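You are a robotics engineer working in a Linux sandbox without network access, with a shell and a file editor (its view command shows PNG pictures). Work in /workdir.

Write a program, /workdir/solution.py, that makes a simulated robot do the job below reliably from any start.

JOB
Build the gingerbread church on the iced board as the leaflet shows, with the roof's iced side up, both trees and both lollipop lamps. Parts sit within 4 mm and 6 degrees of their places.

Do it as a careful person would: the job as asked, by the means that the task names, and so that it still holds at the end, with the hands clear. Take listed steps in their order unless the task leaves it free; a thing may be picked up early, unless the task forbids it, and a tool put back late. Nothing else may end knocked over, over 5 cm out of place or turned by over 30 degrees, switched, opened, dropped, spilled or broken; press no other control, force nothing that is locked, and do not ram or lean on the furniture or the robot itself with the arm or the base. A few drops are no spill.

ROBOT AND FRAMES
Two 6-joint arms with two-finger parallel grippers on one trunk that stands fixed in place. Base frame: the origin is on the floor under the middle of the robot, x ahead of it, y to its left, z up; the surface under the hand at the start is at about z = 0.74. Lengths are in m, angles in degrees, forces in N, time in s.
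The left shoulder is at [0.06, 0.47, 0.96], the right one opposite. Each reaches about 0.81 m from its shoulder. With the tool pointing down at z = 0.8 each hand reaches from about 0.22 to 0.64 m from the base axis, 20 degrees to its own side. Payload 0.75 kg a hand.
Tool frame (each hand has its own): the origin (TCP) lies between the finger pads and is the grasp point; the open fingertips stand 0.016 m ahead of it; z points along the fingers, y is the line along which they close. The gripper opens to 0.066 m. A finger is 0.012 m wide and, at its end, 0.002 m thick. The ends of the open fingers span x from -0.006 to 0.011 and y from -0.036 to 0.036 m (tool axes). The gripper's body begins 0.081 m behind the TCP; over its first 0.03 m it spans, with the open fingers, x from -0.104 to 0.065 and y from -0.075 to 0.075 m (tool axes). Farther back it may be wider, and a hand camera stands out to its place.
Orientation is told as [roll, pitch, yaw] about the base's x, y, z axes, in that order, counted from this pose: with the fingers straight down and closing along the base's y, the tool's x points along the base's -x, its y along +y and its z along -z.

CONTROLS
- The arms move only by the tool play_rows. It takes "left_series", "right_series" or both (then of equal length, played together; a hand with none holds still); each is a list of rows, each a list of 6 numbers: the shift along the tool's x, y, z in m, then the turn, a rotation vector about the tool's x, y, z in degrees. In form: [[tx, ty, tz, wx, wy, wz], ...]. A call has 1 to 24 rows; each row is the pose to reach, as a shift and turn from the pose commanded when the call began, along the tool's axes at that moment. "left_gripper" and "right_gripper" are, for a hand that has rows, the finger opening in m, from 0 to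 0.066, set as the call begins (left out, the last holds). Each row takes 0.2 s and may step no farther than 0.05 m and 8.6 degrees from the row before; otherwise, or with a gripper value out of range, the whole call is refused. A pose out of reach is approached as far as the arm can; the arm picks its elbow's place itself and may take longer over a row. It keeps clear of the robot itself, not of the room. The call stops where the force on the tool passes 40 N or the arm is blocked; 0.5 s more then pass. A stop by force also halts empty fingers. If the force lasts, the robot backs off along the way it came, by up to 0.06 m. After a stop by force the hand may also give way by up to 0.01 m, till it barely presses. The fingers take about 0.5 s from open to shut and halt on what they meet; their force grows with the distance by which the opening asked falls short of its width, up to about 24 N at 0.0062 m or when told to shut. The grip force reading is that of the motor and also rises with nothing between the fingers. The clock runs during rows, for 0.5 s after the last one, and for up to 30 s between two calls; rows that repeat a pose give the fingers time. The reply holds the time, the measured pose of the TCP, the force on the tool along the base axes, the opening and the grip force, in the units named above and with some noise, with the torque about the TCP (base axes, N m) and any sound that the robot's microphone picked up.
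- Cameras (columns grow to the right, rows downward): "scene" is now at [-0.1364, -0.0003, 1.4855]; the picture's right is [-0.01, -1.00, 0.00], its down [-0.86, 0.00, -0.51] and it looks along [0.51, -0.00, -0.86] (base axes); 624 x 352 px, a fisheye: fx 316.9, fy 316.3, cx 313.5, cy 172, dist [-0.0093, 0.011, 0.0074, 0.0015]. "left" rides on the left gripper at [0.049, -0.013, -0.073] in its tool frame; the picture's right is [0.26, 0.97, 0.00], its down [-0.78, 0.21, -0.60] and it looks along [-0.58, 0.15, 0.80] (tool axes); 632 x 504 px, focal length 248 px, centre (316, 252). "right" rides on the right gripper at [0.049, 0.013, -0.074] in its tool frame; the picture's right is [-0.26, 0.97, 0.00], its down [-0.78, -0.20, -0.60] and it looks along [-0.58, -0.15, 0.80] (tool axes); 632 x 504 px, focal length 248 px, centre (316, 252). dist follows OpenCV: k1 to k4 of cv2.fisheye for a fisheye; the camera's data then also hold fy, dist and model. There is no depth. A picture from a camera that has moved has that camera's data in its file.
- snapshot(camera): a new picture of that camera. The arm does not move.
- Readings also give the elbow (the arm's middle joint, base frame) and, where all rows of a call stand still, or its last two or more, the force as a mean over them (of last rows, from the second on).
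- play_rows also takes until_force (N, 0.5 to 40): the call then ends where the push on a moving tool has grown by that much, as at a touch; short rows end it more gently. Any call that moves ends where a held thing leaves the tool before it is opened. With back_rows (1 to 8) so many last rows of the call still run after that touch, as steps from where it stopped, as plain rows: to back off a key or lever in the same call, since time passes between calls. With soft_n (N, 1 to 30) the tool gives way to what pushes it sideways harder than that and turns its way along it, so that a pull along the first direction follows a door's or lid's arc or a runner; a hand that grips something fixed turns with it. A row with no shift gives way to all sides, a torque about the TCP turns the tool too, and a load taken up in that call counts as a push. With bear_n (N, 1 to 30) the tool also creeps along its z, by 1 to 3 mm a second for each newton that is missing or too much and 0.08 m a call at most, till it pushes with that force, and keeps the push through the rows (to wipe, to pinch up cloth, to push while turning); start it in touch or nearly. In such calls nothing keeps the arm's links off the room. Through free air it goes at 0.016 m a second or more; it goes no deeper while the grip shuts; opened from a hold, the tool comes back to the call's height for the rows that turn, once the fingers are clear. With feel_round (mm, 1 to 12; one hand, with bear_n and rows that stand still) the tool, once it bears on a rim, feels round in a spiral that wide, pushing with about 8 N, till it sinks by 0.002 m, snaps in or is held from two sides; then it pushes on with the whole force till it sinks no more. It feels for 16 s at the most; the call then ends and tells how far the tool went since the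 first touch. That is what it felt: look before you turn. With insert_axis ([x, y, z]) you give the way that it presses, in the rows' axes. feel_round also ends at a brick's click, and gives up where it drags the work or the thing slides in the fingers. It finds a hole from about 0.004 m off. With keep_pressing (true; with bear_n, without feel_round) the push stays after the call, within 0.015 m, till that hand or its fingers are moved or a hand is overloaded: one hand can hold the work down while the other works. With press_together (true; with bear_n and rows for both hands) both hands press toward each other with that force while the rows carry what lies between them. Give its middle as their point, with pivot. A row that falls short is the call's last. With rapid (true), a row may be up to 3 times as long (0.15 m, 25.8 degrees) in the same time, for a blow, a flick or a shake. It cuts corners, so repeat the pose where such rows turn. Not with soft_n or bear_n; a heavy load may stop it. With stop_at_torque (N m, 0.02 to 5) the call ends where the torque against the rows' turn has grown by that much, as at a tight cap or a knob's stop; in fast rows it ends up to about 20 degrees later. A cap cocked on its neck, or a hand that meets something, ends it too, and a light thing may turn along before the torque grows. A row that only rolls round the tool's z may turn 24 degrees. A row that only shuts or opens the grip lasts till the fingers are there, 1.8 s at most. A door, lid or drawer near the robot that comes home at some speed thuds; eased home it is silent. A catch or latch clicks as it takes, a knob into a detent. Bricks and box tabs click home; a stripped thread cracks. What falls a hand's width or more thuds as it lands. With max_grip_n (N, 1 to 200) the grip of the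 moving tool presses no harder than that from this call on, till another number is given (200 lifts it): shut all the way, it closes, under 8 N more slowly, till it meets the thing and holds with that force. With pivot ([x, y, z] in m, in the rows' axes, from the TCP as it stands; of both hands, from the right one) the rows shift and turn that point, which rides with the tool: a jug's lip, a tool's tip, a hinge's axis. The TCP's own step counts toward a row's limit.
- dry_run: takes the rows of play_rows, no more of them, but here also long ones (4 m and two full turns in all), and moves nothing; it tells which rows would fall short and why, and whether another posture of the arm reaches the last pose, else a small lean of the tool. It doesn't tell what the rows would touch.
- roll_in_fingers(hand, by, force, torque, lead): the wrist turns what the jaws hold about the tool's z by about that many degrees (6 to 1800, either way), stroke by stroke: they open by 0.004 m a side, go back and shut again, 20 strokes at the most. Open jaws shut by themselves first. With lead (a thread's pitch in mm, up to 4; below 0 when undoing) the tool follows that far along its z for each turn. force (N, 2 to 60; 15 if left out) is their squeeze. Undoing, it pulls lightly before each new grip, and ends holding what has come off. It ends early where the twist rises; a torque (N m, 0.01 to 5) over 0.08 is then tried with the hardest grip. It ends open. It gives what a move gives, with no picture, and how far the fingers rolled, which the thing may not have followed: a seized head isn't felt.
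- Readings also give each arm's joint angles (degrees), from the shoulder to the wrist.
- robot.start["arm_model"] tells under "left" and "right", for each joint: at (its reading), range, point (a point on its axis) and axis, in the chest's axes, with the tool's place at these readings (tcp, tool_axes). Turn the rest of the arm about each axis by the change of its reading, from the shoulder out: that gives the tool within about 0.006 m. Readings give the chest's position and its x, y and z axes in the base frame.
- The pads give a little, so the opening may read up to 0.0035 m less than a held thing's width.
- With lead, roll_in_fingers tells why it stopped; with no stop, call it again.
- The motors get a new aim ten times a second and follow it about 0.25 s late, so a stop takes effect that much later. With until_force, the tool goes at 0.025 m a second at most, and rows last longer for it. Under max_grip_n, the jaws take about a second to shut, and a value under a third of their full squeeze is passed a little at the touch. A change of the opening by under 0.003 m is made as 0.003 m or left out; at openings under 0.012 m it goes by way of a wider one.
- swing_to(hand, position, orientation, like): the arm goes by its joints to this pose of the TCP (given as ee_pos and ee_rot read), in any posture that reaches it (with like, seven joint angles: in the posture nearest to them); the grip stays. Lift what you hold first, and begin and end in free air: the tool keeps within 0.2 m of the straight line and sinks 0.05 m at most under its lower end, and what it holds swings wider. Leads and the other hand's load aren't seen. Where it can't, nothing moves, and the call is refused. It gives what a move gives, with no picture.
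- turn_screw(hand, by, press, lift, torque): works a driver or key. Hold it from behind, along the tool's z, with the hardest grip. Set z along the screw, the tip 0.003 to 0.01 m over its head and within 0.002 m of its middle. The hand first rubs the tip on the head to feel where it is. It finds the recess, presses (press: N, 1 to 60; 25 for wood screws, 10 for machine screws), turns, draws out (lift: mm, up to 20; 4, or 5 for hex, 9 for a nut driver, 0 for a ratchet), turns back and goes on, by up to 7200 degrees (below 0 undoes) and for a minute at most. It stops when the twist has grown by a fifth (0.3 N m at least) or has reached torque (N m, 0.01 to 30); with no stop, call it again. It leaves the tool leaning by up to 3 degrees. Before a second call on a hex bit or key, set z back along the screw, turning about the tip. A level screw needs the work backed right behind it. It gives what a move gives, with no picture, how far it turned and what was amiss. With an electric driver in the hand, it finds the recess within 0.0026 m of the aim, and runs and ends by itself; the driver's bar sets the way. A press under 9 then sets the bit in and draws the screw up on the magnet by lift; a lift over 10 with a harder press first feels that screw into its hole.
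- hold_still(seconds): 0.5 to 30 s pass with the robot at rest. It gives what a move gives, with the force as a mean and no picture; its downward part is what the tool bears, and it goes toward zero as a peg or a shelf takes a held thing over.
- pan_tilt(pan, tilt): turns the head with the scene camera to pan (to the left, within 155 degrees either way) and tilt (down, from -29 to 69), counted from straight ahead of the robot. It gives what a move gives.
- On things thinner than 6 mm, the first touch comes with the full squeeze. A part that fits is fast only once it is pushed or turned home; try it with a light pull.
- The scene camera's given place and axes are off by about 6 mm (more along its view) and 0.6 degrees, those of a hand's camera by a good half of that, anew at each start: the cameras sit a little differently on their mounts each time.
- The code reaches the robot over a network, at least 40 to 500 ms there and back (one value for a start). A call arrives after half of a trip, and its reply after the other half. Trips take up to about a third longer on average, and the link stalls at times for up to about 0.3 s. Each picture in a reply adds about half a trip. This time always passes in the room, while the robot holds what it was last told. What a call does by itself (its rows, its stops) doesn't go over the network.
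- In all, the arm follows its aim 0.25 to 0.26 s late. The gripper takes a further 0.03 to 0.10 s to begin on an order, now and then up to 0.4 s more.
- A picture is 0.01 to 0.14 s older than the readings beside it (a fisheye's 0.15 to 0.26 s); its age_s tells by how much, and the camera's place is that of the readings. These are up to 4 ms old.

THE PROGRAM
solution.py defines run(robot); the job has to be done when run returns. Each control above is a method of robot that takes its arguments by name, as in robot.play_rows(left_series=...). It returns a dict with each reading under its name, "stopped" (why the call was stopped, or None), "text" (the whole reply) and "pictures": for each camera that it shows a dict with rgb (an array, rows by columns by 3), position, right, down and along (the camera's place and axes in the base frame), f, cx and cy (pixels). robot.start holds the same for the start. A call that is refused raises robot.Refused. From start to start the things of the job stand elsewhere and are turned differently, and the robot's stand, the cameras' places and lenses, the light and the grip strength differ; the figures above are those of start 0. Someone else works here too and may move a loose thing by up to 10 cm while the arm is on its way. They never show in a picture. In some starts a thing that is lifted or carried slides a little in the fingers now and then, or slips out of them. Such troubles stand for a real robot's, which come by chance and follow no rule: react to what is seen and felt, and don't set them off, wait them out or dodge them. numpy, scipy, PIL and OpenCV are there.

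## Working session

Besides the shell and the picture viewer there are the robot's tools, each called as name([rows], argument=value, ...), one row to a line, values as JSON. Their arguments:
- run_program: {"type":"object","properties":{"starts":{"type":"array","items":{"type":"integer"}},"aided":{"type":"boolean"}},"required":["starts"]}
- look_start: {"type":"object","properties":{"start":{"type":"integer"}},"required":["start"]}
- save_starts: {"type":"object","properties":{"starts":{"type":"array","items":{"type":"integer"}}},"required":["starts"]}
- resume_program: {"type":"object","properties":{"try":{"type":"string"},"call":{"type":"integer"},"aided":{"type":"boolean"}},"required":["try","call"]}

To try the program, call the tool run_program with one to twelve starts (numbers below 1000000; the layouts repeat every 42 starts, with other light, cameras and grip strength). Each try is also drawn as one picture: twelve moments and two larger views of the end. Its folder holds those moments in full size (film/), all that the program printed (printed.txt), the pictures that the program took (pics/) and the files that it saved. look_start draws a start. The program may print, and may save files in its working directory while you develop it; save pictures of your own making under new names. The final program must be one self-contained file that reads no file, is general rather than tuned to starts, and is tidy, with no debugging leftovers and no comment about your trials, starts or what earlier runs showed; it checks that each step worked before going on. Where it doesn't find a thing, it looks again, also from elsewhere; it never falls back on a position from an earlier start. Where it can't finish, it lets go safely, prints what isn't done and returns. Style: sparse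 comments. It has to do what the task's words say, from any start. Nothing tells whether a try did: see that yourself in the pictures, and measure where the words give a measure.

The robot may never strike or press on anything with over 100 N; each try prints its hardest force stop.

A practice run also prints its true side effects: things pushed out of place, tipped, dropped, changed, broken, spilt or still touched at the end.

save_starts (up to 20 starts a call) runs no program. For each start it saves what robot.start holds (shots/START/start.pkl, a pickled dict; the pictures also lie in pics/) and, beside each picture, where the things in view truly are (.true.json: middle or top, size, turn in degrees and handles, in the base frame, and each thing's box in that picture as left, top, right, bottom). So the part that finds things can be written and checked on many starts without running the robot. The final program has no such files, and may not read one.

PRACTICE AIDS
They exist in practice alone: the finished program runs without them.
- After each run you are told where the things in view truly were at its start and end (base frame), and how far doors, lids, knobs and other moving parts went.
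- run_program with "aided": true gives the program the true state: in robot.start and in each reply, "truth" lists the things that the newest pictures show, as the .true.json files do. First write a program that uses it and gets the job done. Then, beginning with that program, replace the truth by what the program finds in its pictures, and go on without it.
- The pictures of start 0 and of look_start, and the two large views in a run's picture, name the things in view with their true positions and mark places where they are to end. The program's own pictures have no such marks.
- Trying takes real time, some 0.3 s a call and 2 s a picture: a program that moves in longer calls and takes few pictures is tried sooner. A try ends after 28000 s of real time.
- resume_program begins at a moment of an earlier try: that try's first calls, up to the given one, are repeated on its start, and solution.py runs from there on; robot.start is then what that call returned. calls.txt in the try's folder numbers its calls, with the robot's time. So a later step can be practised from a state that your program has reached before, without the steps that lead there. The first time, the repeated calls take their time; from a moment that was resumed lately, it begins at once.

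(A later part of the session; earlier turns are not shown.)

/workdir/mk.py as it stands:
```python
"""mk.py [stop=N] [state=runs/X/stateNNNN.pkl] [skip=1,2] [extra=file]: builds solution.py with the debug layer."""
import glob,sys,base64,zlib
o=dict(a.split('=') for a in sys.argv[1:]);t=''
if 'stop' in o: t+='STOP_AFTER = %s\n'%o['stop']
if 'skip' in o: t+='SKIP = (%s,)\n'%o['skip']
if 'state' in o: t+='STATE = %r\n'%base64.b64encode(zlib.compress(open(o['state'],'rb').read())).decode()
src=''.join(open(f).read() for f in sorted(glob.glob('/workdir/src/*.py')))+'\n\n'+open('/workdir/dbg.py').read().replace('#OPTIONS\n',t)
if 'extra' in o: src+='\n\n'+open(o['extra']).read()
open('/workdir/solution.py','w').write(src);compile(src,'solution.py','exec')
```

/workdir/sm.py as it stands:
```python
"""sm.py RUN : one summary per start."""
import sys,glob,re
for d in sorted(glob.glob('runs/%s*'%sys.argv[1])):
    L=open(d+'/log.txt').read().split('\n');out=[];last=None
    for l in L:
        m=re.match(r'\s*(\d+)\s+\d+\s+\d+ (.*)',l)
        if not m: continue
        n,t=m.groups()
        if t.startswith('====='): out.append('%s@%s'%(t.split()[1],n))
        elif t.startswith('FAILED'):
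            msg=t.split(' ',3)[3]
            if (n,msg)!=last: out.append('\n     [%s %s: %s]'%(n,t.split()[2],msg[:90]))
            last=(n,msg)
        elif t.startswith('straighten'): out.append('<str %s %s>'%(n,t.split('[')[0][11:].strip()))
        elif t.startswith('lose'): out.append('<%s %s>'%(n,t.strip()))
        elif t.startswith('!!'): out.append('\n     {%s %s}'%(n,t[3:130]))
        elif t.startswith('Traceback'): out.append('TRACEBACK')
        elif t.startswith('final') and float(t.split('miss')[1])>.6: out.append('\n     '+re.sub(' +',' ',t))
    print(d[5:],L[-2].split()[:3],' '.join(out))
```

```bash
cd /workdir && python3 mk.py && (timeout 500 python3 fake.py 6 8 17 11 5 > tmp/f1.txt 2>&1 &) ; timeout 500 python3 fake.py 23 36 16 41 19 > tmp/f2.txt 2>&1; sleep 30; sort -n tmp/f1.txt tmp/f2.txt; python3 fake2.py 18 061_start52
```

```text
5 bx 0.360->0.360 by 0.14 L0 L0 L0 L0 R1 R0 R3 R3 L0 L7 R1 L5(13s) R1 R4 L5 RL15 noview RL18 RL17 inf drop4 aside [318. 619. 747.] L3 L1 MB 205 calls 566 rows 5065 104s
6 bx 0.502->0.390 by 0.04 drop3 aside [575. 529. 747.] L0 LR14 L3 L1 RL13 RL14 RL15 RL15 L2 L9 RL16 L5(6s) R1 R3 R2 R1 R1 R1 L6 L9 MB 205 calls 634 rows 5926 52s
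8 bx 0.497->0.392 by 0.04 L0 LR14 L4 L1 RL13 RL13 RL15 RL15 L2 L11 R6 L5(5s) R1 R3 R2 R1 R1 R1 L6 L4 MB 205 calls 615 rows 5680 52s
11 bx 0.517->0.388 by -0.06 L3 LR14 LR13 LR14 R0 R2 R3 R3 L3 LR19(7s) R2 L7(9s) RL13 R2 R2 R1 R1 R1 L0 L4 MB 205 calls 595 rows 5306 67s
16 bx 0.422->0.350 by -0.06 L2 LR14 LR14 L4 R0 R2 R4 R2 L2 LR17(5s) R1 L6(8s) R1 R2 R3 R2 R1 R1 L6 L0 MB 202 calls 575 rows 5200 70s
17 bx 0.423->0.350 by 0.23 L0 L0 L0 L0 L1 L3 RL15 RL15 L1 L4 L1 L5(10s) L1 L4 L2 R2 RL19 RL18 inf drop3 aside [433. 701. 747.] L3 noview L24 drop5 aside [509. 702. 747.] L3 MB 205 calls 618 rows 5549 87s
19 bx 0.421->0.350 by 0.12 L0 L0 L0 L0 R1 R2 RL15 RL15 L1 L4 L7 L5(15s) R1 RL14 L10 RLRL38 RL16 R7 L4 L4 MB 202 calls 637 rows 5885 95s
23 bx 0.505->0.387 by 0.23 L0 L0 L0 L0 L4 RL15 RL15 RL15 L1 L4 L1 L5(7s) L1 L5 L4 R3 RL15 RL15 L4 inf drop3 aside [448. 724. 747.] L3 noview MB 202 calls 629 rows 5812 68s
36 bx 0.394->0.350 by 0.24 L0 L0 L0 L0 L1 L4 RL15 RL15 L1 L4 L0 L6(8s) L1 L3 L2 L3 RL15 RL17 L0 L4 MB 202 calls 595 rows 5347 55s
41 bx 0.505->0.387 by 0.08 drop3 aside [511. 578. 747.] L0 L2 L1 L0 RL13 RL13 RL15 RL15 L3 L7 RL16 L5(7s) R4 R7 R3 R1 R3 R1 L0 L4 MB 202 calls 629 rows 5832 70s
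061_start52 10 [-187.  -13.    9.] [-221.  -38.    3.] inf FAILED no way to carry the lollipop 2s
```

run_program(starts=[90,92,96,52,149,167,162,143,156,142,135,85], aided=true)

```text
start 90: the program ran to its end; ended at 2482 s after 974 calls; force stops 0; side effects: none; picture: runs/064_start90/film.png
truly, at the start (base frame, m): iced cake board middle [0.502, 0.041, 0.751], turned -89.0 degrees; gingerbread gable middle [0.56, 0.43, 0.804], turned 0.0 degrees; nave wall middle [0.56, 0.296, 0.781], turned 0.0 degrees; roof panel middle [0.39, 0.43, 0.785], turned 0.0 degrees; tower wall middle [0.571, -0.163, 0.81], turned 1.0 degrees; tower wall middle [0.574, -0.297, 0.81], turned 1.0 degrees; cookie tree half middle [0.456, -0.165, 0.779], turned 1.0 degrees; cookie tree half middle [0.459, -0.299, 0.785], turned 1.0 degrees; lollipop middle [0.316, 0.172, 0.746], turned 38.0 degrees; gingerbread gable middle [0.56, 0.364, 0.804], turned 0.0 degrees; nave wall middle [0.56, 0.23, 0.781], turned 0.0 degrees; roof panel middle [0.39, 0.364, 0.785], turned 0.0 degrees; tower wall middle [0.572, -0.229, 0.81], turned 1.0 degrees; tower wall middle [0.575, -0.363, 0.81], turned 1.0 degrees; cookie tree half middle [0.457, -0.231, 0.779], turned 1.0 degrees; cookie tree half middle [0.46, -0.365, 0.785], turned 1.0 degrees
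truly, at the end (base frame, m): iced cake board middle [0.399, 0.051, 0.751], turned -90.0 degrees; gingerbread gable middle [0.428, -0.051, 0.806], turned 0.0 degrees; nave wall middle [0.389, 0.004, 0.783], turned -90.0 degrees; roof panel middle [0.398, 0.004, 0.836], turned -90.0 degrees; tower wall middle [0.43, 0.105, 0.812], turned -179.0 degrees; tower wall middle [0.451, 0.124, 0.812], turned 90.0 degrees; cookie tree half middle [0.33, 0.031, 0.781], turned 90.0 degrees; cookie tree half middle [0.33, 0.031, 0.787], turned 180.0 degrees; lollipop middle [0.332, 0.161, 0.784], turned -45.0 degrees; gingerbread gable middle [0.428, 0.06, 0.806], turned 180.0 degrees; nave wall middle [0.468, 0.004, 0.783], turned -90.0 degrees; tower wall middle [0.43, 0.145, 0.812], turned 0.0 degrees; tower wall middle [0.41, 0.125, 0.812], turned 89.0 degrees; cookie tree half middle [0.33, -0.047, 0.781], turned -91.0 degrees; lollipop middle [0.332, 0.102, 0.784], turned 29.0 degrees; peppermint stick middle [0.428, 0.005, 0.868], turned 90.0 degrees
calls 974 real 2959 s cpu 449

start 92: the program ran to its end; ended at 3264 s after 1155 calls; force stops 0; side effects: none; picture: runs/064_start92/film.png
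truly, at the start (base frame, m): iced cake board middle [0.497, 0.036, 0.751], turned -92.0 degrees; gingerbread gable middle [0.56, 0.43, 0.804], turned 0.0 degrees; nave wall middle [0.56, 0.296, 0.781], turned 0.0 degrees; roof panel middle [0.39, 0.43, 0.785], turned 0.0 degrees; tower wall middle [0.59, -0.169, 0.81], turned -2.0 degrees; tower wall middle [0.586, -0.303, 0.81], turned -2.0 degrees; cookie tree half middle [0.475, -0.166, 0.779], turned -2.0 degrees; cookie tree half middle [0.471, -0.3, 0.785], turned -2.0 degrees; lollipop middle [0.345, 0.264, 0.757], turned 82.0 degrees; gingerbread gable middle [0.56, 0.364, 0.804], turned 0.0 degrees; nave wall middle [0.56, 0.23, 0.781], turned 0.0 degrees; roof panel middle [0.39, 0.364, 0.785], turned 0.0 degrees; tower wall middle [0.588, -0.235, 0.81], turned -2.0 degrees; tower wall middle [0.584, -0.369, 0.81], turned -2.0 degrees; cookie tree half middle [0.473, -0.232, 0.779], turned -2.0 degrees; cookie tree half middle [0.469, -0.365, 0.785], turned -2.0 degrees
truly, at the end (base frame, m): iced cake board middle [0.39, 0.039, 0.751], turned -91.0 degrees; gingerbread gable middle [0.418, -0.063, 0.806], turned 180.0 degrees; nave wall middle [0.38, -0.007, 0.783], turned -91.0 degrees; roof panel middle [0.389, -0.007, 0.836], turned -91.0 degrees; tower wall middle [0.422, 0.092, 0.812], turned 180.0 degrees; tower wall middle [0.443, 0.112, 0.812], turned 90.0 degrees; cookie tree half middle [0.321, 0.02, 0.781], turned 89.0 degrees; cookie tree half middle [0.322, 0.02, 0.787], turned 179.0 degrees; lollipop middle [0.324, 0.149, 0.784], turned -47.0 degrees; nave wall middle [0.459, -0.009, 0.783], turned -91.0 degrees; tower wall middle [0.422, 0.134, 0.812], turned -1.0 degrees; tower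 wall middle [0.401, 0.113, 0.812], turned 90.0 degrees; cookie tree half middle [0.32, -0.058, 0.781], turned 89.0 degrees; cookie tree half middle [0.321, -0.057, 0.787], turned -1.0 degrees; lollipop middle [0.323, 0.091, 0.784], turned 154.0 degrees; peppermint stick middle [0.419, -0.009, 0.868], turned 89.0 degrees
calls 1155 real 3467 s cpu 576

start 96: the program ran to its end; ended at 2169 s after 773 calls; force stops 0; side effects: none; picture: runs/064_start96/film.png
truly, at the start (base frame, m): iced cake board middle [0.405, 0.13, 0.751], turned -90.0 degrees; gingerbread gable middle [0.46, 0.53, 0.804], turned 0.0 degrees; nave wall middle [0.46, 0.396, 0.781], turned 0.0 degrees; roof panel middle [0.29, 0.53, 0.785], turned 0.0 degrees; tower wall middle [0.467, -0.072, 0.81], turned 0.0 degrees; tower wall middle [0.467, -0.206, 0.81], turned 0.0 degrees; cookie tree half middle [0.352, -0.072, 0.779], turned 0.0 degrees; cookie tree half middle [0.352, -0.206, 0.785], turned 0.0 degrees; lollipop middle [0.297, 0.302, 0.75], turned -1.0 degrees; gingerbread gable middle [0.46, 0.464, 0.804], turned 0.0 degrees; nave wall middle [0.46, 0.33, 0.781], turned 0.0 degrees; roof panel middle [0.29, 0.464, 0.785], turned 0.0 degrees; tower wall middle [0.467, -0.138, 0.81], turned 0.0 degrees; tower wall middle [0.467, -0.272, 0.81], turned 0.0 degrees; cookie tree half middle [0.352, -0.138, 0.779], turned 0.0 degrees; cookie tree half middle [0.352, -0.272, 0.785], turned 0.0 degrees
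truly, at the end (base frame, m): iced cake board middle [0.36, 0.129, 0.751], turned -89.0 degrees; nave wall middle [0.351, 0.085, 0.783], turned -90.0 degrees; roof panel middle [0.361, 0.083, 0.836], turned -90.0 degrees; tower wall middle [0.39, 0.184, 0.812], turned 0.0 degrees; tower wall middle [0.411, 0.203, 0.812], turned 90.0 degrees; cookie tree half middle [0.352, -0.072, 0.779], turned 0.0 degrees; cookie tree half middle [0.352, -0.206, 0.785], turned 0.0 degrees; lollipop middle [0.331, 0.618, 0.746], turned -123.0 degrees; gingerbread gable middle [0.39, 0.139, 0.806], turned 0.0 degrees; roof panel middle [0.42, 0.085, 0.836], turned 90.0 degrees; tower wall middle [0.39, 0.224, 0.812], turned -180.0 degrees; tower wall middle [0.371, 0.204, 0.812], turned 90.0 degrees; cookie tree half middle [0.352, -0.138, 0.779], turned 0.0 degrees; cookie tree half middle [0.352, -0.272, 0.785], turned 0.0 degrees; lollipop middle [0.498, 0.608, 0.749], turned -170.0 degrees; peppermint stick middle [0.39, 0.082, 0.868], turned 90.0 degrees
Trying again: the fingers missed the cross
Trying again: no way to carry the cross
Trying again: no way to carry the cross
Trying again: no way to carry the cross
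Trying again: no way to carry the cross
Trying again: no way to carry the cross
Trying again: no way to carry the cross
Giving up: the cross could not be put in its place
Not done: cross is not in its place.
Not done: lower tree half is not in its place.
Not done: lower tree half is not in its place.
Not done: upper tree half is not in its place.
Not done: upper tree half is not in its place.
Not done: lollipop is not in its place.
Not done: lollipop is not in its place.
calls 773 real 2518 s cpu 382

start 52: the program ran to its end; ended at 2836 s after 1015 calls; force stops 0; side effects: none; picture: runs/064_start52/film.png
truly, at the start (base frame, m): iced cake board middle [0.474, 0.139, 0.751], turned -90.0 degrees; gingerbread gable middle [0.51, 0.53, 0.804], turned 0.0 degrees; nave wall middle [0.51, 0.396, 0.781], turned 0.0 degrees; roof panel middle [0.34, 0.53, 0.785], turned 0.0 degrees; tower wall middle [0.522, -0.067, 0.81], turned 0.0 degrees; tower wall middle [0.522, -0.201, 0.81], turned 0.0 degrees; cookie tree half middle [0.407, -0.067, 0.779], turned 0.0 degrees; cookie tree half middle [0.407, -0.201, 0.785], turned 0.0 degrees; lollipop middle [0.323, 0.317, 0.757], turned -32.0 degrees; gingerbread gable middle [0.51, 0.464, 0.804], turned 0.0 degrees; nave wall middle [0.51, 0.33, 0.781], turned 0.0 degrees; roof panel middle [0.34, 0.464, 0.785], turned 0.0 degrees; tower wall middle [0.522, -0.133, 0.81], turned 0.0 degrees; tower wall middle [0.522, -0.267, 0.81], turned 0.0 degrees; cookie tree half middle [0.407, -0.133, 0.779], turned 0.0 degrees; cookie tree half middle [0.407, -0.267, 0.785], turned 0.0 degrees
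truly, at the end (base frame, m): iced cake board middle [0.358, 0.141, 0.751], turned -90.0 degrees; nave wall middle [0.347, 0.096, 0.783], turned -90.0 degrees; roof panel middle [0.358, 0.094, 0.836], turned -90.0 degrees; tower wall middle [0.388, 0.195, 0.812], turned -180.0 degrees; tower wall middle [0.408, 0.215, 0.812], turned 91.0 degrees; cookie tree half middle [0.29, 0.121, 0.781], turned 91.0 degrees; cookie tree half middle [0.29, 0.123, 0.787], turned -1.0 degrees; lollipop middle [0.29, 0.192, 0.784], turned -179.0 degrees; gingerbread gable middle [0.388, 0.151, 0.806], turned 0.0 degrees; roof panel middle [0.417, 0.096, 0.836], turned 90.0 degrees; tower wall middle [0.388, 0.235, 0.812], turned -180.0 degrees; tower wall middle [0.369, 0.215, 0.812], turned 90.0 degrees; cookie tree half middle [0.29, 0.043, 0.781], turned -90.0 degrees; cookie tree half middle [0.29, 0.043, 0.787], turned -179.0 degrees; lollipop middle [0.291, 0.252, 0.784], turned -16.0 degrees; peppermint stick middle [0.388, 0.094, 0.868], turned 90.0 degrees
Trying again: the left arm stopped: out of reach
calls 1015 real 3031 s cpu 457

start 149: the program ran to its end; ended at 2458 s after 972 calls; force stops 0; side effects: none; picture: runs/064_start149/film.png
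truly, at the start (base frame, m): iced cake board middle [0.505, 0.23, 0.751], turned -90.0 degrees; gingerbread gable middle [0.56, 0.63, 0.804], turned 0.0 degrees; nave wall middle [0.56, 0.496, 0.781], turned 0.0 degrees; roof panel middle [0.39, 0.63, 0.785], turned 0.0 degrees; tower wall middle [0.604, 0.038, 0.81], turned 2.0 degrees; tower wall middle [0.609, -0.096, 0.81], turned 2.0 degrees; cookie tree half middle [0.489, 0.033, 0.779], turned 2.0 degrees; cookie tree half middle [0.494, -0.1, 0.785], turned 2.0 degrees; lollipop middle [0.438, 0.402, 0.757], turned 160.0 degrees; gingerbread gable middle [0.56, 0.564, 0.804], turned 0.0 degrees; nave wall middle [0.56, 0.43, 0.781], turned 0.0 degrees; roof panel middle [0.39, 0.564, 0.785], turned 0.0 degrees; tower wall middle [0.606, -0.028, 0.81], turned 2.0 degrees; tower wall middle [0.611, -0.162, 0.81], turned 2.0 degrees; cookie tree half middle [0.491, -0.033, 0.779], turned 2.0 degrees; cookie tree half middle [0.497, -0.166, 0.785], turned 2.0 degrees
truly, at the end (base frame, m): iced cake board middle [0.402, 0.23, 0.751], turned -90.0 degrees; gingerbread gable middle [0.433, 0.13, 0.806], turned 0.0 degrees; nave wall middle [0.392, 0.185, 0.783], turned -90.0 degrees; roof panel middle [0.403, 0.185, 0.836], turned -90.0 degrees; tower wall middle [0.431, 0.284, 0.812], turned 0.0 degrees; tower wall middle [0.45, 0.304, 0.812], turned -91.0 degrees; cookie tree half middle [0.334, 0.21, 0.781], turned 90.0 degrees; cookie tree half middle [0.333, 0.211, 0.787], turned 180.0 degrees; lollipop middle [0.334, 0.284, 0.784], turned 3.0 degrees; gingerbread gable middle [0.432, 0.24, 0.806], turned 0.0 degrees; roof panel middle [0.462, 0.185, 0.836], turned 90.0 degrees; tower wall middle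 [0.431, 0.325, 0.812], turned 180.0 degrees; tower wall middle [0.411, 0.305, 0.812], turned -92.0 degrees; cookie tree half middle [0.335, 0.132, 0.781], turned 90.0 degrees; cookie tree half middle [0.334, 0.133, 0.787], turned -180.0 degrees; lollipop middle [0.331, 0.339, 0.784], turned -14.0 degrees
calls 972 real 2828 s cpu 425

start 167: the program ran to its end; ended at 3095 s after 1188 calls; force stops 0; side effects: none; picture: runs/064_start167/film.png
truly, at the start (base frame, m): iced cake board middle [0.505, 0.08, 0.751], turned -90.0 degrees; gingerbread gable middle [0.56, 0.48, 0.804], turned 0.0 degrees; nave wall middle [0.56, 0.346, 0.781], turned 0.0 degrees; roof panel middle [0.39, 0.48, 0.785], turned 0.0 degrees; tower wall middle [0.591, -0.11, 0.81], turned 3.0 degrees; tower wall middle [0.599, -0.244, 0.81], turned 3.0 degrees; cookie tree half middle [0.477, -0.116, 0.779], turned 3.0 degrees; cookie tree half middle [0.484, -0.25, 0.785], turned 3.0 degrees; lollipop middle [0.436, 0.259, 0.751], turned 3.0 degrees; gingerbread gable middle [0.56, 0.414, 0.804], turned 0.0 degrees; nave wall middle [0.56, 0.28, 0.781], turned 0.0 degrees; roof panel middle [0.39, 0.414, 0.785], turned 0.0 degrees; tower wall middle [0.595, -0.176, 0.81], turned 3.0 degrees; tower wall middle [0.602, -0.31, 0.81], turned 3.0 degrees; cookie tree half middle [0.48, -0.182, 0.779], turned 3.0 degrees; cookie tree half middle [0.487, -0.316, 0.785], turned 3.0 degrees
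truly, at the end (base frame, m): iced cake board middle [0.412, 0.081, 0.751], turned -90.0 degrees; gingerbread gable middle [0.442, -0.019, 0.806], turned 0.0 degrees; nave wall middle [0.403, 0.036, 0.783], turned 90.0 degrees; roof panel middle [0.412, 0.036, 0.836], turned -90.0 degrees; tower wall middle [0.443, 0.135, 0.812], turned 180.0 degrees; tower wall middle [0.462, 0.154, 0.812], turned 89.0 degrees; cookie tree half middle [0.344, 0.061, 0.781], turned -90.0 degrees; cookie tree half middle [0.345, 0.061, 0.787], turned 0.0 degrees; lollipop middle [0.345, 0.133, 0.784], turned -143.0 degrees; gingerbread gable middle [0.442, 0.091, 0.806], turned -180.0 degrees; nave wall middle [0.483, 0.036, 0.783], turned -90.0 degrees; tower wall middle [0.443, 0.175, 0.812], turned 179.0 degrees; tower wall middle [0.423, 0.155, 0.812], turned 91.0 degrees; cookie tree half middle [0.344, -0.018, 0.781], turned 90.0 degrees; lollipop middle [0.345, 0.191, 0.784], turned -14.0 degrees; peppermint stick middle [0.442, 0.037, 0.868], turned 90.0 degrees
calls 1188 real 3363 s cpu 558

start 162: the program ran to its end; ended at 3348 s after 1145 calls; force stops 0; side effects: church spire broken; picture: runs/064_start162/film.png
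truly, at the start (base frame, m): iced cake board middle [0.394, 0.243, 0.751], turned -90.0 degrees; gingerbread gable middle [0.46, 0.63, 0.804], turned 0.0 degrees; nave wall middle [0.46, 0.496, 0.781], turned 0.0 degrees; roof panel middle [0.29, 0.63, 0.785], turned 0.0 degrees; tower wall middle [0.495, 0.03, 0.81], turned 0.0 degrees; tower wall middle [0.495, -0.104, 0.81], turned 0.0 degrees; cookie tree half middle [0.38, 0.03, 0.779], turned 0.0 degrees; cookie tree half middle [0.38, -0.104, 0.785], turned 0.0 degrees; lollipop middle [0.25, 0.43, 0.782], turned -90.0 degrees; gingerbread gable middle [0.46, 0.564, 0.804], turned 0.0 degrees; nave wall middle [0.46, 0.43, 0.781], turned 0.0 degrees; roof panel middle [0.29, 0.564, 0.785], turned 0.0 degrees; tower wall middle [0.495, -0.036, 0.81], turned 0.0 degrees; tower wall middle [0.495, -0.17, 0.81], turned 0.0 degrees; cookie tree half middle [0.38, -0.036, 0.779], turned 0.0 degrees; cookie tree half middle [0.38, -0.17, 0.785], turned 0.0 degrees
truly, at the end (base frame, m): iced cake board middle [0.356, 0.244, 0.751], turned -91.0 degrees; gingerbread gable middle [0.385, 0.141, 0.806], turned -1.0 degrees; nave wall middle [0.346, 0.198, 0.783], turned -91.0 degrees; roof panel middle [0.356, 0.189, 0.836], turned -91.0 degrees; tower wall middle [0.386, 0.298, 0.812], turned -180.0 degrees; tower wall middle [0.405, 0.319, 0.812], turned -90.0 degrees; cookie tree half middle [0.38, 0.03, 0.779], turned 0.0 degrees; cookie tree half middle [0.38, -0.104, 0.785], turned 0.0 degrees; lollipop middle [0.25, 0.43, 0.782], turned -90.0 degrees; gingerbread gable middle [0.386, 0.251, 0.806], turned -1.0 degrees; roof panel middle [0.415, 0.192, 0.836], turned 89.0 degrees; tower wall middle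 [0.386, 0.34, 0.812], turned 0.0 degrees; tower wall middle [0.365, 0.319, 0.812], turned -90.0 degrees; cookie tree half middle [0.38, -0.036, 0.779], turned 0.0 degrees; cookie tree half middle [0.38, -0.17, 0.785], turned 0.0 degrees; lollipop middle [0.267, 0.532, 0.757], turned 68.0 degrees
Trying again: the spire is not where it was
Trying again: the spire is not where it was
Trying again: things do not look as expected around the held cross
Trying again: the fingers missed the spire
Trying again: the spire was not found
Trying again: the spire was not found
Giving up: the spire could not be put in its place
Not done: spire is not in its place.
Not done: cross is not in its place.
Not done: lower tree half is not in its place.
Not done: lower tree half is not in its place.
Not done: upper tree half is not in its place.
Not done: upper tree half is not in its place.
Not done: lollipop is not in its place.
Not done: lollipop is not in its place.
calls 1145 real 3536 s cpu 665

start 143: the program ran to its end; ended at 2228 s after 904 calls; force stops 0; side effects: none; picture: runs/064_start143/film.png
truly, at the start (base frame, m): iced cake board middle [0.423, 0.229, 0.751], turned -86.0 degrees; gingerbread gable middle [0.46, 0.63, 0.804], turned 0.0 degrees; nave wall middle [0.46, 0.496, 0.781], turned 0.0 degrees; roof panel middle [0.29, 0.63, 0.785], turned 0.0 degrees; tower wall middle [0.472, 0.03, 0.81], turned 3.0 degrees; tower wall middle [0.479, -0.104, 0.81], turned 3.0 degrees; cookie tree half middle [0.357, 0.024, 0.779], turned 3.0 degrees; cookie tree half middle [0.364, -0.11, 0.785], turned 3.0 degrees; lollipop middle [0.247, 0.407, 0.757], turned 112.0 degrees; gingerbread gable middle [0.46, 0.564, 0.804], turned 0.0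 degrees; nave wall middle [0.46, 0.43, 0.781], turned 0.0 degrees; roof panel middle [0.29, 0.564, 0.785], turned 0.0 degrees; tower wall middle [0.475, -0.036, 0.81], turned 3.0 degrees; tower wall middle [0.483, -0.169, 0.81], turned 3.0 degrees; cookie tree half middle [0.36, -0.042, 0.779], turned 3.0 degrees; cookie tree half middle [0.368, -0.176, 0.785], turned 3.0 degrees
truly, at the end (base frame, m): iced cake board middle [0.354, 0.231, 0.751], turned -85.0 degrees; nave wall middle [0.348, 0.185, 0.783], turned -85.0 degrees; roof panel middle [0.358, 0.183, 0.836], turned -84.0 degrees; tower wall middle [0.379, 0.288, 0.812], turned 4.0 degrees; tower wall middle [0.396, 0.309, 0.812], turned 95.0 degrees; cookie tree half middle [0.288, 0.204, 0.781], turned 96.0 degrees; cookie tree half middle [0.289, 0.203, 0.787], turned -175.0 degrees; lollipop middle [0.247, 0.406, 0.757], turned 112.0 degrees; gingerbread gable middle [0.382, 0.243, 0.806], turned 5.0 degrees; roof panel middle [0.417, 0.189, 0.836], turned 96.0 degrees; tower wall middle [0.376, 0.327, 0.812], turned 5.0 degrees; tower wall middle [0.357, 0.306, 0.812], turned -85.0 degrees; cookie tree half middle [0.295, 0.127, 0.781], turned 95.0 degrees; cookie tree half middle [0.296, 0.128, 0.787], turned 6.0 degrees; lollipop middle [0.412, 0.724, 0.746], turned 54.0 degrees; peppermint stick middle [0.387, 0.187, 0.868], turned -84.0 degrees
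Trying again: the right arm stopped: out of reach
Trying again: the right arm stopped: out of reach
Trying again: the right arm stopped: out of reach
Trying again: the right arm stopped: out of reach
Trying again: the right arm stopped: out of reach
Trying again: the right arm stopped: out of reach
Trying again: the right arm stopped: out of reach
Giving up: the lollipop could not be put in its place
Not done: lollipop is not in its place.
Not done: lollipop is not in its place.
calls 904 real 2742 s cpu 427

start 156: the program ran to its end; ended at 2574 s after 1000 calls; force stops 0; side effects: none; picture: runs/064_start156/film.png
truly, at the start (base frame, m): iced cake board middle [0.405, 0.08, 0.751], turned -90.0 degrees; gingerbread gable middle [0.46, 0.48, 0.804], turned 0.0 degrees; nave wall middle [0.46, 0.346, 0.781], turned 0.0 degrees; roof panel middle [0.29, 0.48, 0.785], turned 0.0 degrees; tower wall middle [0.481, -0.111, 0.81], turned 7.0 degrees; tower wall middle [0.497, -0.244, 0.81], turned 7.0 degrees; cookie tree half middle [0.367, -0.125, 0.779], turned 7.0 degrees; cookie tree half middle [0.383, -0.258, 0.785], turned 7.0 degrees; lollipop middle [0.287, 0.284, 0.754], turned -142.0 degrees; gingerbread gable middle [0.46, 0.414, 0.804], turned 0.0 degrees; nave wall middle [0.46, 0.28, 0.781], turned 0.0 degrees; roof panel middle [0.29, 0.414, 0.785], turned 0.0 degrees; tower wall middle [0.489, -0.177, 0.81], turned 7.0 degrees; tower wall middle [0.505, -0.31, 0.81], turned 7.0 degrees; cookie tree half middle [0.375, -0.19, 0.779], turned 7.0 degrees; cookie tree half middle [0.391, -0.324, 0.785], turned 7.0 degrees
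truly, at the end (base frame, m): iced cake board middle [0.368, 0.081, 0.751], turned -90.0 degrees; nave wall middle [0.359, 0.035, 0.783], turned 90.0 degrees; roof panel middle [0.369, 0.036, 0.836], turned -90.0 degrees; tower wall middle [0.399, 0.135, 0.812], turned -179.0 degrees; tower wall middle [0.418, 0.156, 0.812], turned 92.0 degrees; cookie tree half middle [0.3, 0.06, 0.781], turned 90.0 degrees; cookie tree half middle [0.3, 0.059, 0.787], turned -180.0 degrees; lollipop middle [0.3, 0.191, 0.784], turned -1.0 degrees; gingerbread gable middle [0.399, 0.091, 0.806], turned 0.0 degrees; roof panel middle [0.429, 0.036, 0.836], turned 90.0 degrees; tower wall middle [0.398, 0.175, 0.812], turned 1.0 degrees; tower wall middle [0.379, 0.155, 0.812], turned 91.0 degrees; cookie tree half middle [0.301, -0.017, 0.781], turned -90.0 degrees; lollipop middle [0.3, 0.132, 0.784], turned 165.0 degrees; peppermint stick middle [0.399, 0.037, 0.868], turned 90.0 degrees; tower cap middle [0.398, 0.154, 0.878], turned 1.0 degrees
calls 1000 real 3205 s cpu 510

start 142: the program ran to its end; ended at 2661 s after 1070 calls; force stops 0; side effects: none; picture: runs/064_start142/film.png
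truly, at the start (base frame, m): iced cake board middle [0.422, -0.062, 0.751], turned -92.0 degrees; gingerbread gable middle [0.46, 0.33, 0.804], turned 0.0 degrees; nave wall middle [0.46, 0.196, 0.781], turned 0.0 degrees; roof panel middle [0.29, 0.33, 0.785], turned 0.0 degrees; tower wall middle [0.495, -0.27, 0.81], turned 0.0 degrees; tower wall middle [0.495, -0.404, 0.81], turned 0.0 degrees; cookie tree half middle [0.38, -0.27, 0.779], turned 0.0 degrees; cookie tree half middle [0.38, -0.404, 0.785], turned 0.0 degrees; lollipop middle [0.389, 0.391, 0.749], turned 75.0 degrees; gingerbread gable middle [0.46, 0.264, 0.804], turned 0.0 degrees; nave wall middle [0.46, 0.13, 0.781], turned 0.0 degrees; roof panel middle [0.29, 0.264, 0.785], turned 0.0 degrees; tower wall middle [0.495, -0.336, 0.81], turned 0.0 degrees; tower wall middle [0.495, -0.47, 0.81], turned 0.0 degrees; cookie tree half middle [0.38, -0.336, 0.779], turned 0.0 degrees; cookie tree half middle [0.38, -0.47, 0.785], turned 0.0 degrees
truly, at the end (base frame, m): iced cake board middle [0.351, -0.061, 0.751], turned -91.0 degrees; gingerbread gable middle [0.38, -0.162, 0.806], turned -1.0 degrees; nave wall middle [0.342, -0.106, 0.783], turned -90.0 degrees; roof panel middle [0.351, -0.108, 0.836], turned -90.0 degrees; cookie tree half middle [0.284, -0.08, 0.781], turned -91.0 degrees; cookie tree half middle [0.283, -0.157, 0.787], turned -1.0 degrees; lollipop middle [0.285, 0.049, 0.784], turned 180.0 degrees; nave wall middle [0.42, -0.108, 0.783], turned 90.0 degrees; roof panel middle [0.41, -0.107, 0.836], turned 90.0 degrees; tower wall middle [0.382, 0.032, 0.812], turned 0.0 degrees; tower wall middle [0.361, 0.013, 0.812], turned -90.0 degrees; cookie tree half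 middle [0.283, -0.158, 0.781], turned -90.0 degrees; cookie tree half middle [0.284, -0.08, 0.787], turned -1.0 degrees; lollipop middle [0.282, -0.008, 0.784], turned -99.0 degrees; peppermint stick middle [0.381, -0.107, 0.868], turned 90.0 degrees; tower cap middle [0.382, 0.014, 0.878], turned -91.0 degrees
Trying again: the right arm stopped: stopped in row 11 (right hand): the held thing left the tool; the commanded pose is now the measured one
calls 1070 real 3210 s cpu 524

start 135: the program ran to its end; ended at 2873 s after 965 calls; force stops 0; side effects: none; picture: runs/064_start135/film.png
truly, at the start (base frame, m): iced cake board middle [0.42, 0.021, 0.751], turned -85.0 degrees; gingerbread gable middle [0.46, 0.43, 0.804], turned 0.0 degrees; nave wall middle [0.46, 0.296, 0.781], turned 0.0 degrees; roof panel middle [0.29, 0.43, 0.785], turned 0.0 degrees; tower wall middle [0.47, -0.176, 0.81], turned 3.0 degrees; tower wall middle [0.477, -0.31, 0.81], turned 3.0 degrees; cookie tree half middle [0.355, -0.182, 0.779], turned 3.0 degrees; cookie tree half middle [0.363, -0.316, 0.785], turned 3.0 degrees; lollipop middle [0.368, 0.221, 0.757], turned -93.0 degrees; gingerbread gable middle [0.46, 0.364, 0.804], turned 0.0 degrees; nave wall middle [0.46, 0.23, 0.781], turned 0.0 degrees; roof panel middle [0.29, 0.364, 0.785], turned 0.0 degrees; tower wall middle [0.474, -0.242, 0.81], turned 3.0 degrees; tower wall middle [0.481, -0.376, 0.81], turned 3.0 degrees; cookie tree half middle [0.359, -0.248, 0.779], turned 3.0 degrees; cookie tree half middle [0.366, -0.382, 0.785], turned 3.0 degrees
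truly, at the end (base frame, m): iced cake board middle [0.354, 0.022, 0.751], turned -85.0 degrees; gingerbread gable middle [0.393, -0.075, 0.806], turned 4.0 degrees; nave wall middle [0.348, -0.023, 0.783], turned -85.0 degrees; roof panel middle [0.359, -0.023, 0.836], turned -85.0 degrees; tower wall middle [0.38, 0.079, 0.812], turned 3.0 degrees; tower wall middle [0.398, 0.1, 0.812], turned 95.0 degrees; cookie tree half middle [0.355, -0.182, 0.779], turned 3.0 degrees; cookie tree half middle [0.362, -0.316, 0.785], turned 3.0 degrees; lollipop middle [0.368, 0.223, 0.757], turned -93.0 degrees; gingerbread gable middle [0.384, 0.034, 0.806], turned -175.0 degrees; nave wall middle [0.428, -0.017, 0.783], turned -85.0 degrees; roof panel middle [0.418, -0.018, 0.836], turned 95.0 degrees; tower wall middle [0.376, 0.118, 0.812], turned -176.0 degrees; tower wall middle [0.357, 0.097, 0.812], turned -83.0 degrees; cookie tree half middle [0.359, -0.248, 0.779], turned 3.0 degrees; cookie tree half middle [0.366, -0.382, 0.785], turned 3.0 degrees
Trying again: the cross was not found
Trying again: the cross was not found
Trying again: the cross was not found
Giving up: the cross could not be put in its place
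Not done: cross is not in its place.
Not done: lower tree half is not in its place.
Not done: lower tree half is not in its place.
Not done: upper tree half is not in its place.
Not done: upper tree half is not in its place.
Not done: lollipop is not in its place.
Not done: lollipop is not in its place.
calls 965 real 3084 s cpu 497

start 85: the program ran to its end; ended at 2661 s after 1073 calls; force stops 0; side effects: none; picture: runs/064_start85/film.png
truly, at the start (base frame, m): iced cake board middle [0.439, 0.123, 0.751], turned -90.0 degrees; gingerbread gable middle [0.51, 0.53, 0.804], turned 0.0 degrees; nave wall middle [0.51, 0.396, 0.781], turned 0.0 degrees; roof panel middle [0.34, 0.53, 0.785], turned 0.0 degrees; tower wall middle [0.545, -0.066, 0.81], turned 0.0 degrees; tower wall middle [0.545, -0.2, 0.81], turned 0.0 degrees; cookie tree half middle [0.43, -0.066, 0.779], turned 0.0 degrees; cookie tree half middle [0.429, -0.2, 0.785], turned 0.0 degrees; lollipop middle [0.439, 0.579, 0.749], turned 52.0 degrees; gingerbread gable middle [0.51, 0.464, 0.804], turned 0.0 degrees; nave wall middle [0.51, 0.33, 0.781], turned 0.0 degrees; roof panel middle [0.34, 0.464, 0.785], turned 0.0 degrees; tower wall middle [0.545, -0.132, 0.81], turned 0.0 degrees; tower wall middle [0.544, -0.266, 0.81], turned 0.0 degrees; cookie tree half middle [0.43, -0.132, 0.779], turned 0.0 degrees; cookie tree half middle [0.429, -0.266, 0.785], turned 0.0 degrees
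truly, at the end (base frame, m): iced cake board middle [0.36, 0.126, 0.751], turned -90.0 degrees; nave wall middle [0.35, 0.08, 0.783], turned -90.0 degrees; roof panel middle [0.36, 0.078, 0.836], turned -90.0 degrees; tower wall middle [0.391, 0.18, 0.812], turned -180.0 degrees; tower wall middle [0.41, 0.2, 0.812], turned 92.0 degrees; cookie tree half middle [0.293, 0.105, 0.781], turned -90.0 degrees; cookie tree half middle [0.293, 0.106, 0.787], turned 0.0 degrees; lollipop middle [0.29, 0.177, 0.784], turned 32.0 degrees; gingerbread gable middle [0.389, 0.136, 0.806], turned 0.0 degrees; roof panel middle [0.42, 0.08, 0.836], turned 90.0 degrees; tower wall middle [0.39, 0.22, 0.812], turned -180.0 degrees; tower wall middle [0.372, 0.2, 0.812], turned 90.0 degrees; cookie tree half middle [0.293, 0.027, 0.781], turned 90.0 degrees; cookie tree half middle [0.294, 0.028, 0.787], turned 180.0 degrees; lollipop middle [0.291, 0.236, 0.784], turned 13.0 degrees; peppermint stick middle [0.39, 0.079, 0.868], turned 90.0 degrees
Not done: cross sits askew.
calls 1073 real 3186 s cpu 522
```

```bash
cd /workdir; python3 sm.py 064 | cut -c1-330
```

```text
064_start135 ['965', '2872', '3084'] 0@46 1@86 2@138 3@185 4@233 5@268 6@320 7@376 8@432 9@465 <str 497 roof panel> 10@498 <str 557 roof panel> 11@561 12@593 13@630 <685 lose cross> <str 715 spire> 13@717 
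     [796 search: the cross was not found] 13@797 
     [880 search: the cross was not found] 13@881 
     [961 search: the cross was not found]
064_start142 ['1070', '2661', '3210'] 0@48 1@85 2@147 3@211 4@265 5@300 6@332 7@397 8@443 9@475 10@525 11@557 12@592 
     {602 play_rows stopped in row 11 (right hand): the held thing left the tool; the commanded pose is now the measured one None ['stopp} 
     [603 carry: the right arm stopped: stopped in row 11 (right hand): the held thing left the tool; the c] <603 lose spire> 12@604 <650 lose upper tree half> 13@650 14@726 15@778 16@813 17@855 18@904 19@960 <973 lose lollipop> <str 1057 lollipop> 
     final 9 roof panel [ 2.3 1.4 0.5 mm -0.1 0.0 0.2 deg] miss 0.69
064_start143 ['904', '2228', '2742'] 0@52 1@85 2@120 3@164 4@214 5@250 6@291 7@345 8@417 9@452 10@485 11@515 12@550 13@586 14@620 15@658 16@694 17@758 18@818 <832 lose lollipop> 
     {877 play_rows None None ['right hand out of reach, approached as far as the arm can: row 4 (row 4: the arm would meet the other arm} 
     [878 watch: the right arm stopped: out of reach] 
     [879 seat: the right arm stopped: out of reach] 
     {880 play_rows None None ['right hand out of reach, approached as far as the arm can: row 3 (row 3: the arm would meet the other arm} 
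     {882 play_rows None None ['right hand out of reach, approached as far as the arm can: row 1 (row 1: the arm would meet the other arm} 
     {884 play_rows None None ['right hand out of reach, approached as far as the arm can: row 1 (row 1: the arm would meet the other arm} 
     {886 play_rows None None ['right hand out of reach, approached as far as the arm can: row 2 (row 2: the arm would meet the other arm} 
     {888 play_rows None None ['right hand out of reach, approached as far as the arm can: row 1 (row 1: the arm would meet the other arm} 
     {890 play_rows None None ['right hand out of reach, approached as far as the arm can: row 4 (row 4: the arm would meet the other arm} <894 lose lollipop> 
     final 12 spire [ 1.1 2.8 0.8 mm 0.1 0.3 0.1 deg] miss 0.78 
     final 13 cross [ 1.2 2.2 0.6 mm 0.3 0.2 0.1 deg] miss 0.63
064_start149 ['972', '2457', '2828'] 0@48 1@82 2@114 3@159 4@205 5@239 6@291 7@342 8@395 9@430 10@461 11@493 12@523 13@572 14@616 15@655 16@693 17@756 18@818 19@869 <883 lose lollipop> <str 946 lollipop> <str 959 lollipop>
064_start156 ['1000', '2574', '3205'] 0@46 1@82 2@114 3@159 4@207 5@258 6@310 7@366 8@422 9@454 10@486 11@565 12@606 13@639 14@690 15@735 16@769 17@830 18@874 <890 lose lollipop> 19@950
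064_start162 ['1145', '3347', '3536'] <40 lose spire> 0@53 1@84 2@114 3@158 4@203 5@236 6@286 7@346 8@402 9@437 10@468 11@498 12@526 
     [537 close_on: the spire is not where it was] 12@541 
     [546 close_on: the spire is not where it was] 12@555 13@632 
     [669 measure_held: things do not look as expected around the held cross] 
     [670 seat: things do not look as expected around the held cross] <679 lose spire> 12@679 <681 lose cross> 
     [741 close_on: the fingers missed the spire] 12@745 13@833 <884 lose cross> <str 927 spire> <str 961 spire> <970 lose spire> <str 997 cap> 12@1000 
     [1071 search: the spire was not found] 12@1072 
     [1141 search: the spire was not found]
064_start167 ['1188', '3095', '3363'] <59 lose lollipop> 0@82 1@116 2@145 3@196 4@252 5@305 6@356 7@414 8@471 9@505 10@533 11@580 12@621 <str 706 spire> 13@709 14@763 15@801 16@840 17@887 18@930 <944 lose lollipop> <str 1033 lollipop> <str 1069 lollipop> <str 1101 lollipop> <str 1135 lollipop> 19@1139 
     final 10 cap [ 1.4 1.9 0.2 mm -0.1 0.1 -1.0 deg] miss 0.61
064_start52 ['1015', '2834', '3031'] <51 lose lollipop> <90 lose lollipop> 0@102 1@133 2@163 3@210 4@257 5@311 6@362 7@419 8@472 9@507 10@537 11@575 12@600 13@638 14@695 15@731 16@769 17@864 18@910 
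     {960 play_rows None None ['left hand out of reach, approached as far as the arm can: row 7 (row 7: the arm would meet the other arm;} 
     [961 line: the left arm stopped: out of reach] 19@965 
     final 13 cross [ 2.9 -0.4 -0.1 mm -0.4 -0.2 0.6 deg] miss 0.73
064_start85 ['1073', '2661', '3186'] <43 lose lollipop> 0@55 1@95 2@130 3@174 4@220 5@273 6@323 7@381 8@435 9@473 10@504 11@538 12@570 13@606 14@658 15@717 16@769 17@813 18@877 <891 lose lollipop> <str 982 lollipop> <str 992 lollipop> 19@994 <1007 lose lollipop> 
     final 7 upper tower wall [ 0.7 2.8 -0.5 mm 0.3 0.0 0.2 deg] miss 0.65 
     final 9 roof panel [ 2.6 -0.4 0.4 mm -0.1 -0.1 0.0 deg] miss 0.65 
     final 10 cap [ 3.0 0.7 0.3 mm 0.1 0.0 0.2 deg] miss 0.79 
     final 12 spire [ 3.6 1.4 0.6 mm 0.0 -0.0 0.0 deg] miss 0.98 
     final 13 cross [ 4.1 0.8 0.4 mm -0.1 0.1 0.1 deg] miss 1.06
064_start90 ['974', '2482', '2959'] <49 lose lollipop> 
     [69 close_on: the fingers missed the board] 0@84 1@117 2@148 3@207 4@258 5@311 6@363 7@414 8@470 9@501 10@556 11@603 12@632 13@668 14@704 15@753 16@791 17@834 18@877 19@922
064_start92 ['1155', '3262', '3467'] 0@46 1@80 2@126 3@171 4@217 5@270 6@322 7@374 8@431 9@462 10@493 11@531 12@564 13@605 14@651 15@689 16@726 17@772 18@816 <831 lose lollipop> <str 927 lollipop> <str 960 lollipop> <str 993 lollipop> <str 1028 lollipop> <str 1060 lollipop> <str 1096 lollipop> 19@1100 
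     final 12 spire [ -1.8 -1.7 0.6 mm 0.0 0.1 0.2 deg] miss 0.63 
     final 13 cross [ -1.8 -2.6 -0.1 mm -0.1 -0.0 -0.6 deg] miss 0.78
064_start96 ['773', '2168', '2518'] <53 lose lollipop> <89 lose lollipop> 0@101 1@135 2@171 3@223 4@266 5@303 6@356 7@409 8@479 9@516 10@548 11@579 12@635 13@671 
     [691 close_on: the fingers missed the cross] 13@694 <744 lose cross> 13@744 
     [753 carry: no way to carry the cross] 13@755 
     [757 carry: no way to carry the cross] 13@758 
     [760 carry: no way to carry the cross] 13@761 
     [763 carry: no way to carry the cross] 13@764 
     [766 carry: no way to carry the cross] 13@767 
     [769 carry: no way to carry the cross] 
     final 11 candy cane [ -0.7 -0.4 2.4 mm 0.1 0.0 0.1 deg] miss 0.63 
     final 12 spire [ 2.7 0.2 0.8 mm 0.1 -0.1 0.1 deg] miss 0.70
```

```bash
cd /workdir && awk '$1>=671 && $1<=753' runs/064_start96/log.txt | cut -c1-4,16-200 | grep -v "uncertainty" | sed -E 's/ (bo0|letr1|ritr2|nawa[0-9]|ga[0-9]|ropa[0-9]|caca9|lotowa1.|uptowa1.|lotrha1.|uptrha1.):[0-9]+\/[0-9]+//g'
```

```text
 671 checkpoint 671
 671 ===== 13 cross
 671 plan r [ 0. -9. 43.] dir [-0.    0.5  -0.87] > l [0. 6. 8.] dir [-0.   -0.97 -0.26] release [  0.0  -0.0   3.5 mm   0.0   0.0 -180.0 deg] cost 16.1 (5.4s)
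 673 look r cr18:36/69 (4.8s)
 674 grip r 24 -> 24.1 0.0 N 
 675 line r off [  0.4  -0.8  -0.1 mm   0.0   0.1   0.0 deg] f [1.8 1.3 2.4]  
 676 line r off [  0.7  -0.5   0.5 mm   0.1   0.2   0.1 deg] f [0.5 0.1 1.8]  
 677 grip r 0 -> 8.1 18.6 N 
 677 take cross [  0.2  -0.0   0.6 mm  -0.0   0.1   0.0 deg] (10.5s)
 678 line r off [  0.5   0.2  -0.2 mm  -0.1  -0.1  -0.1 deg] f [ 0.3 -0.1 -4.5]  
 678 plan r [ 0. -9. 43.] dir [-0.    0.5  -0.87] > l [0. 6. 8.] dir [-0.   -0.97 -0.26] release [  0.0   0.0   3.5 mm   0.0  -0.0 -180.0 deg] cost 14.6 
 681 look l cr18:78/121 ca19:67/39 
 681 measure_held cross in hand [ -0.1 -12.5  43.2 mm -107.8 -108.2 -32.8 deg] true-est - (8.4s)
 684 look l cr18:82/102 (4.8s)
 685 grip l 24 -> 25.7 0.1 N 
 686 line l off [  0.1   0.4  -0.1 mm   0.1  -0.0   0.4 deg] f [-5.8  6.8 -1.2]  
 687 line l off [ -0.2   0.4  -0.5 mm  -0.0  -0.1   0.3 deg] f [-5.7  7.  -0.1]  
 688 grip l 0 -> 23.3 16.2 N 
 690 grip l 24 -> 24.1 0.8 N 
 691 line l off [ -0.5   0.2  -0.3 mm  -0.0   0.4   0.0 deg] f [ 6.3 -7.3 -0.7]  
 691 FAILED in close_on the fingers missed the cross
 691 FAILED in take the fingers missed the cross
 691 FAILED in carry the fingers missed the cross
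 694 checkpoint 694
 694 ===== 13 cross
 694 plan r [ -0. -12.  43.] dir [-0.    0.56 -0.83] > l [0. 6. 8.] dir [-0.   -0.97 -0.26] release [  0.0  -0.0   3.5 mm   0.0   0.0 180.0 deg] cost 14.7 
 697 look l cr18:79/116 ca19:70
 700 look l cr18:81/93 
 700 measure_held cross in hand [ -0.4 -12.1  43.2 mm -107.8 -107.7 -33.3 deg] true-est - (17.3s)
 703 look l cr
 704 grip l 24 -> 23.0 0.0 N 
 705 line l off [ -0.8   0.2   0.4 mm   0.2   0.2  -0.1 deg] f [-0.6  4.1  2.8]  
 706 line l off [ -0.2  -0.1  -0.5 mm  -0.1   0.0  -0.1 deg] f [-2.8  4.9  2.1]  
 707 grip l 0 -> 8.1 20.2 N 
 707 take cross [ -0.7   0.0  -1.0 mm  -0.0  -0.3  -0.0 deg] (12.7s)
 709 grip r 11.399999999999999 -> 11.1 0.0 N 
 710 grip r 24 -> 24.1 0.1 N 
 711 line r off [ -0.0   0.6  -0.1 mm   0.1  -0.1  -0.2 deg] f [ 3.7  4.5 -2.3]  
 712 plan l [0. 7. 8.] dir [-0.   -0.96 -0.26] release [ -0.0  -0.0   3.5 mm   0.0   0.0 180.0 deg] cost 0.6 
 714 look l cr18:66/64 (5.0s)
 716 look r cr18:70/79 ca19:66/128 sp20:73/81 
 718 look r cr18:70/70 ca19:72/104 sp20:61/66 
 718 measure_held cross in hand [ -0.0   6.2   7.9 mm  79.4 -79.7  61.3 deg] true-est - (15.7s)
 719 line l off [ -0.4   0.6   1.1 mm   0.1   0.0   0.1 deg] f [-1.4 -1.6  2.4] part [ -1.4  -0.2  12.7 mm   0.0   0.0   0.1 deg]
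 720 look r cr18:72/70 ca19:72/112 sp20:63/65 
 721 line l off [ -0.2  -0.0   1.2 mm  -0.0   0.1   0.1 deg] f [ 1.  -0.3  1.7] part [ -0.4   0.1  12.9 mm  -0.0  -0.1   0.1 deg]
 722 sink part [  0.2  -0.3   5.9 mm  -0.2  -0.1  -0.3 deg] step 6.9 f [ 1.5 -0.8  2.5] 
 723 sink part [  0.5  -0.1   3.6 mm  -0.2  -0.1  -0.2 deg] step 1.5 f [ 0.4 -0.7  2.3] 
 724 sink part [ -0.1  -0.1   2.5 mm   0.0  -0.2  -0.0 deg] step 1.5 f [ 0.6 -0.7  2.7] 
 725 sink part [ -0.3  -0.1   0.4 mm   0.0  -0.2   0.1 deg] step 1.5 f [ 0.9 -0.1  2.1] 
 726 sink part [ -0.0  -0.1  -0.8 mm   0.0  -0.1   0.0 deg] step 1.5 f [ 1.  -0.1  2.5] 
 727 sink part [  0.6   0.0  -2.4 mm   0.1  -0.2  -0.1 deg] step 2.0 f [ 0.5 -0.1  2.4] 
 727 peck cross 9 through (10.5s)
 728 look r cr18:73/59 ca19:72/105 sp20:63/53 
 730 grip l 11.399999999999999 -> 11.1 0.0 N 
 731 grip l 17 -> 17.0 0.0 N 
 732 line l off [  0.2   0.1   0.4 mm  -0.1  -0.2   0.1 deg] f [ 2.4 -3.8 -1.5]  
 733 look r cr18:24/83 ca19:71/105 sp20:61/64 (6.0s)
 734 look l cr18:13/95 ca19:62/68 sp20:58/50 (9.9s)
 734 placed 13 cross [  2.3  -0.4  -0.0 mm   0.0   0.0   0.0 deg] true-est -
 740 look l cr18:13/84 ca19:68/128 sp20:70/63 (7.4s)
 742 look l cr18:27/88 ca19:72/125 sp20:62/68 (7.3s)
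 744 look l cr18:15/83 ca19:71/121 sp20:61/55 (8.3s)
 744 confirm cross False true-est - (36.6s)
 744 lose cross 
 744 checkpoint 744
 744 ===== 13 cross
 746 look l ca19:72/105 sp20:76/16 
 746 hunt cross [330. 215. 750.] 0.76 [-0.58  0.81 -0.01] - 
 749 look l cr18:74/127 ca19:60/60 (4.9s)
 753 look l cr18:66/95 ca19:71/87 sp20:43/27 (5.7s)
 753 confirm cross True true-est - (25.6s)
 753 search cross (41.5s)
 753 plan NONE 
 753 FAILED in carry no way to carry the cross
```

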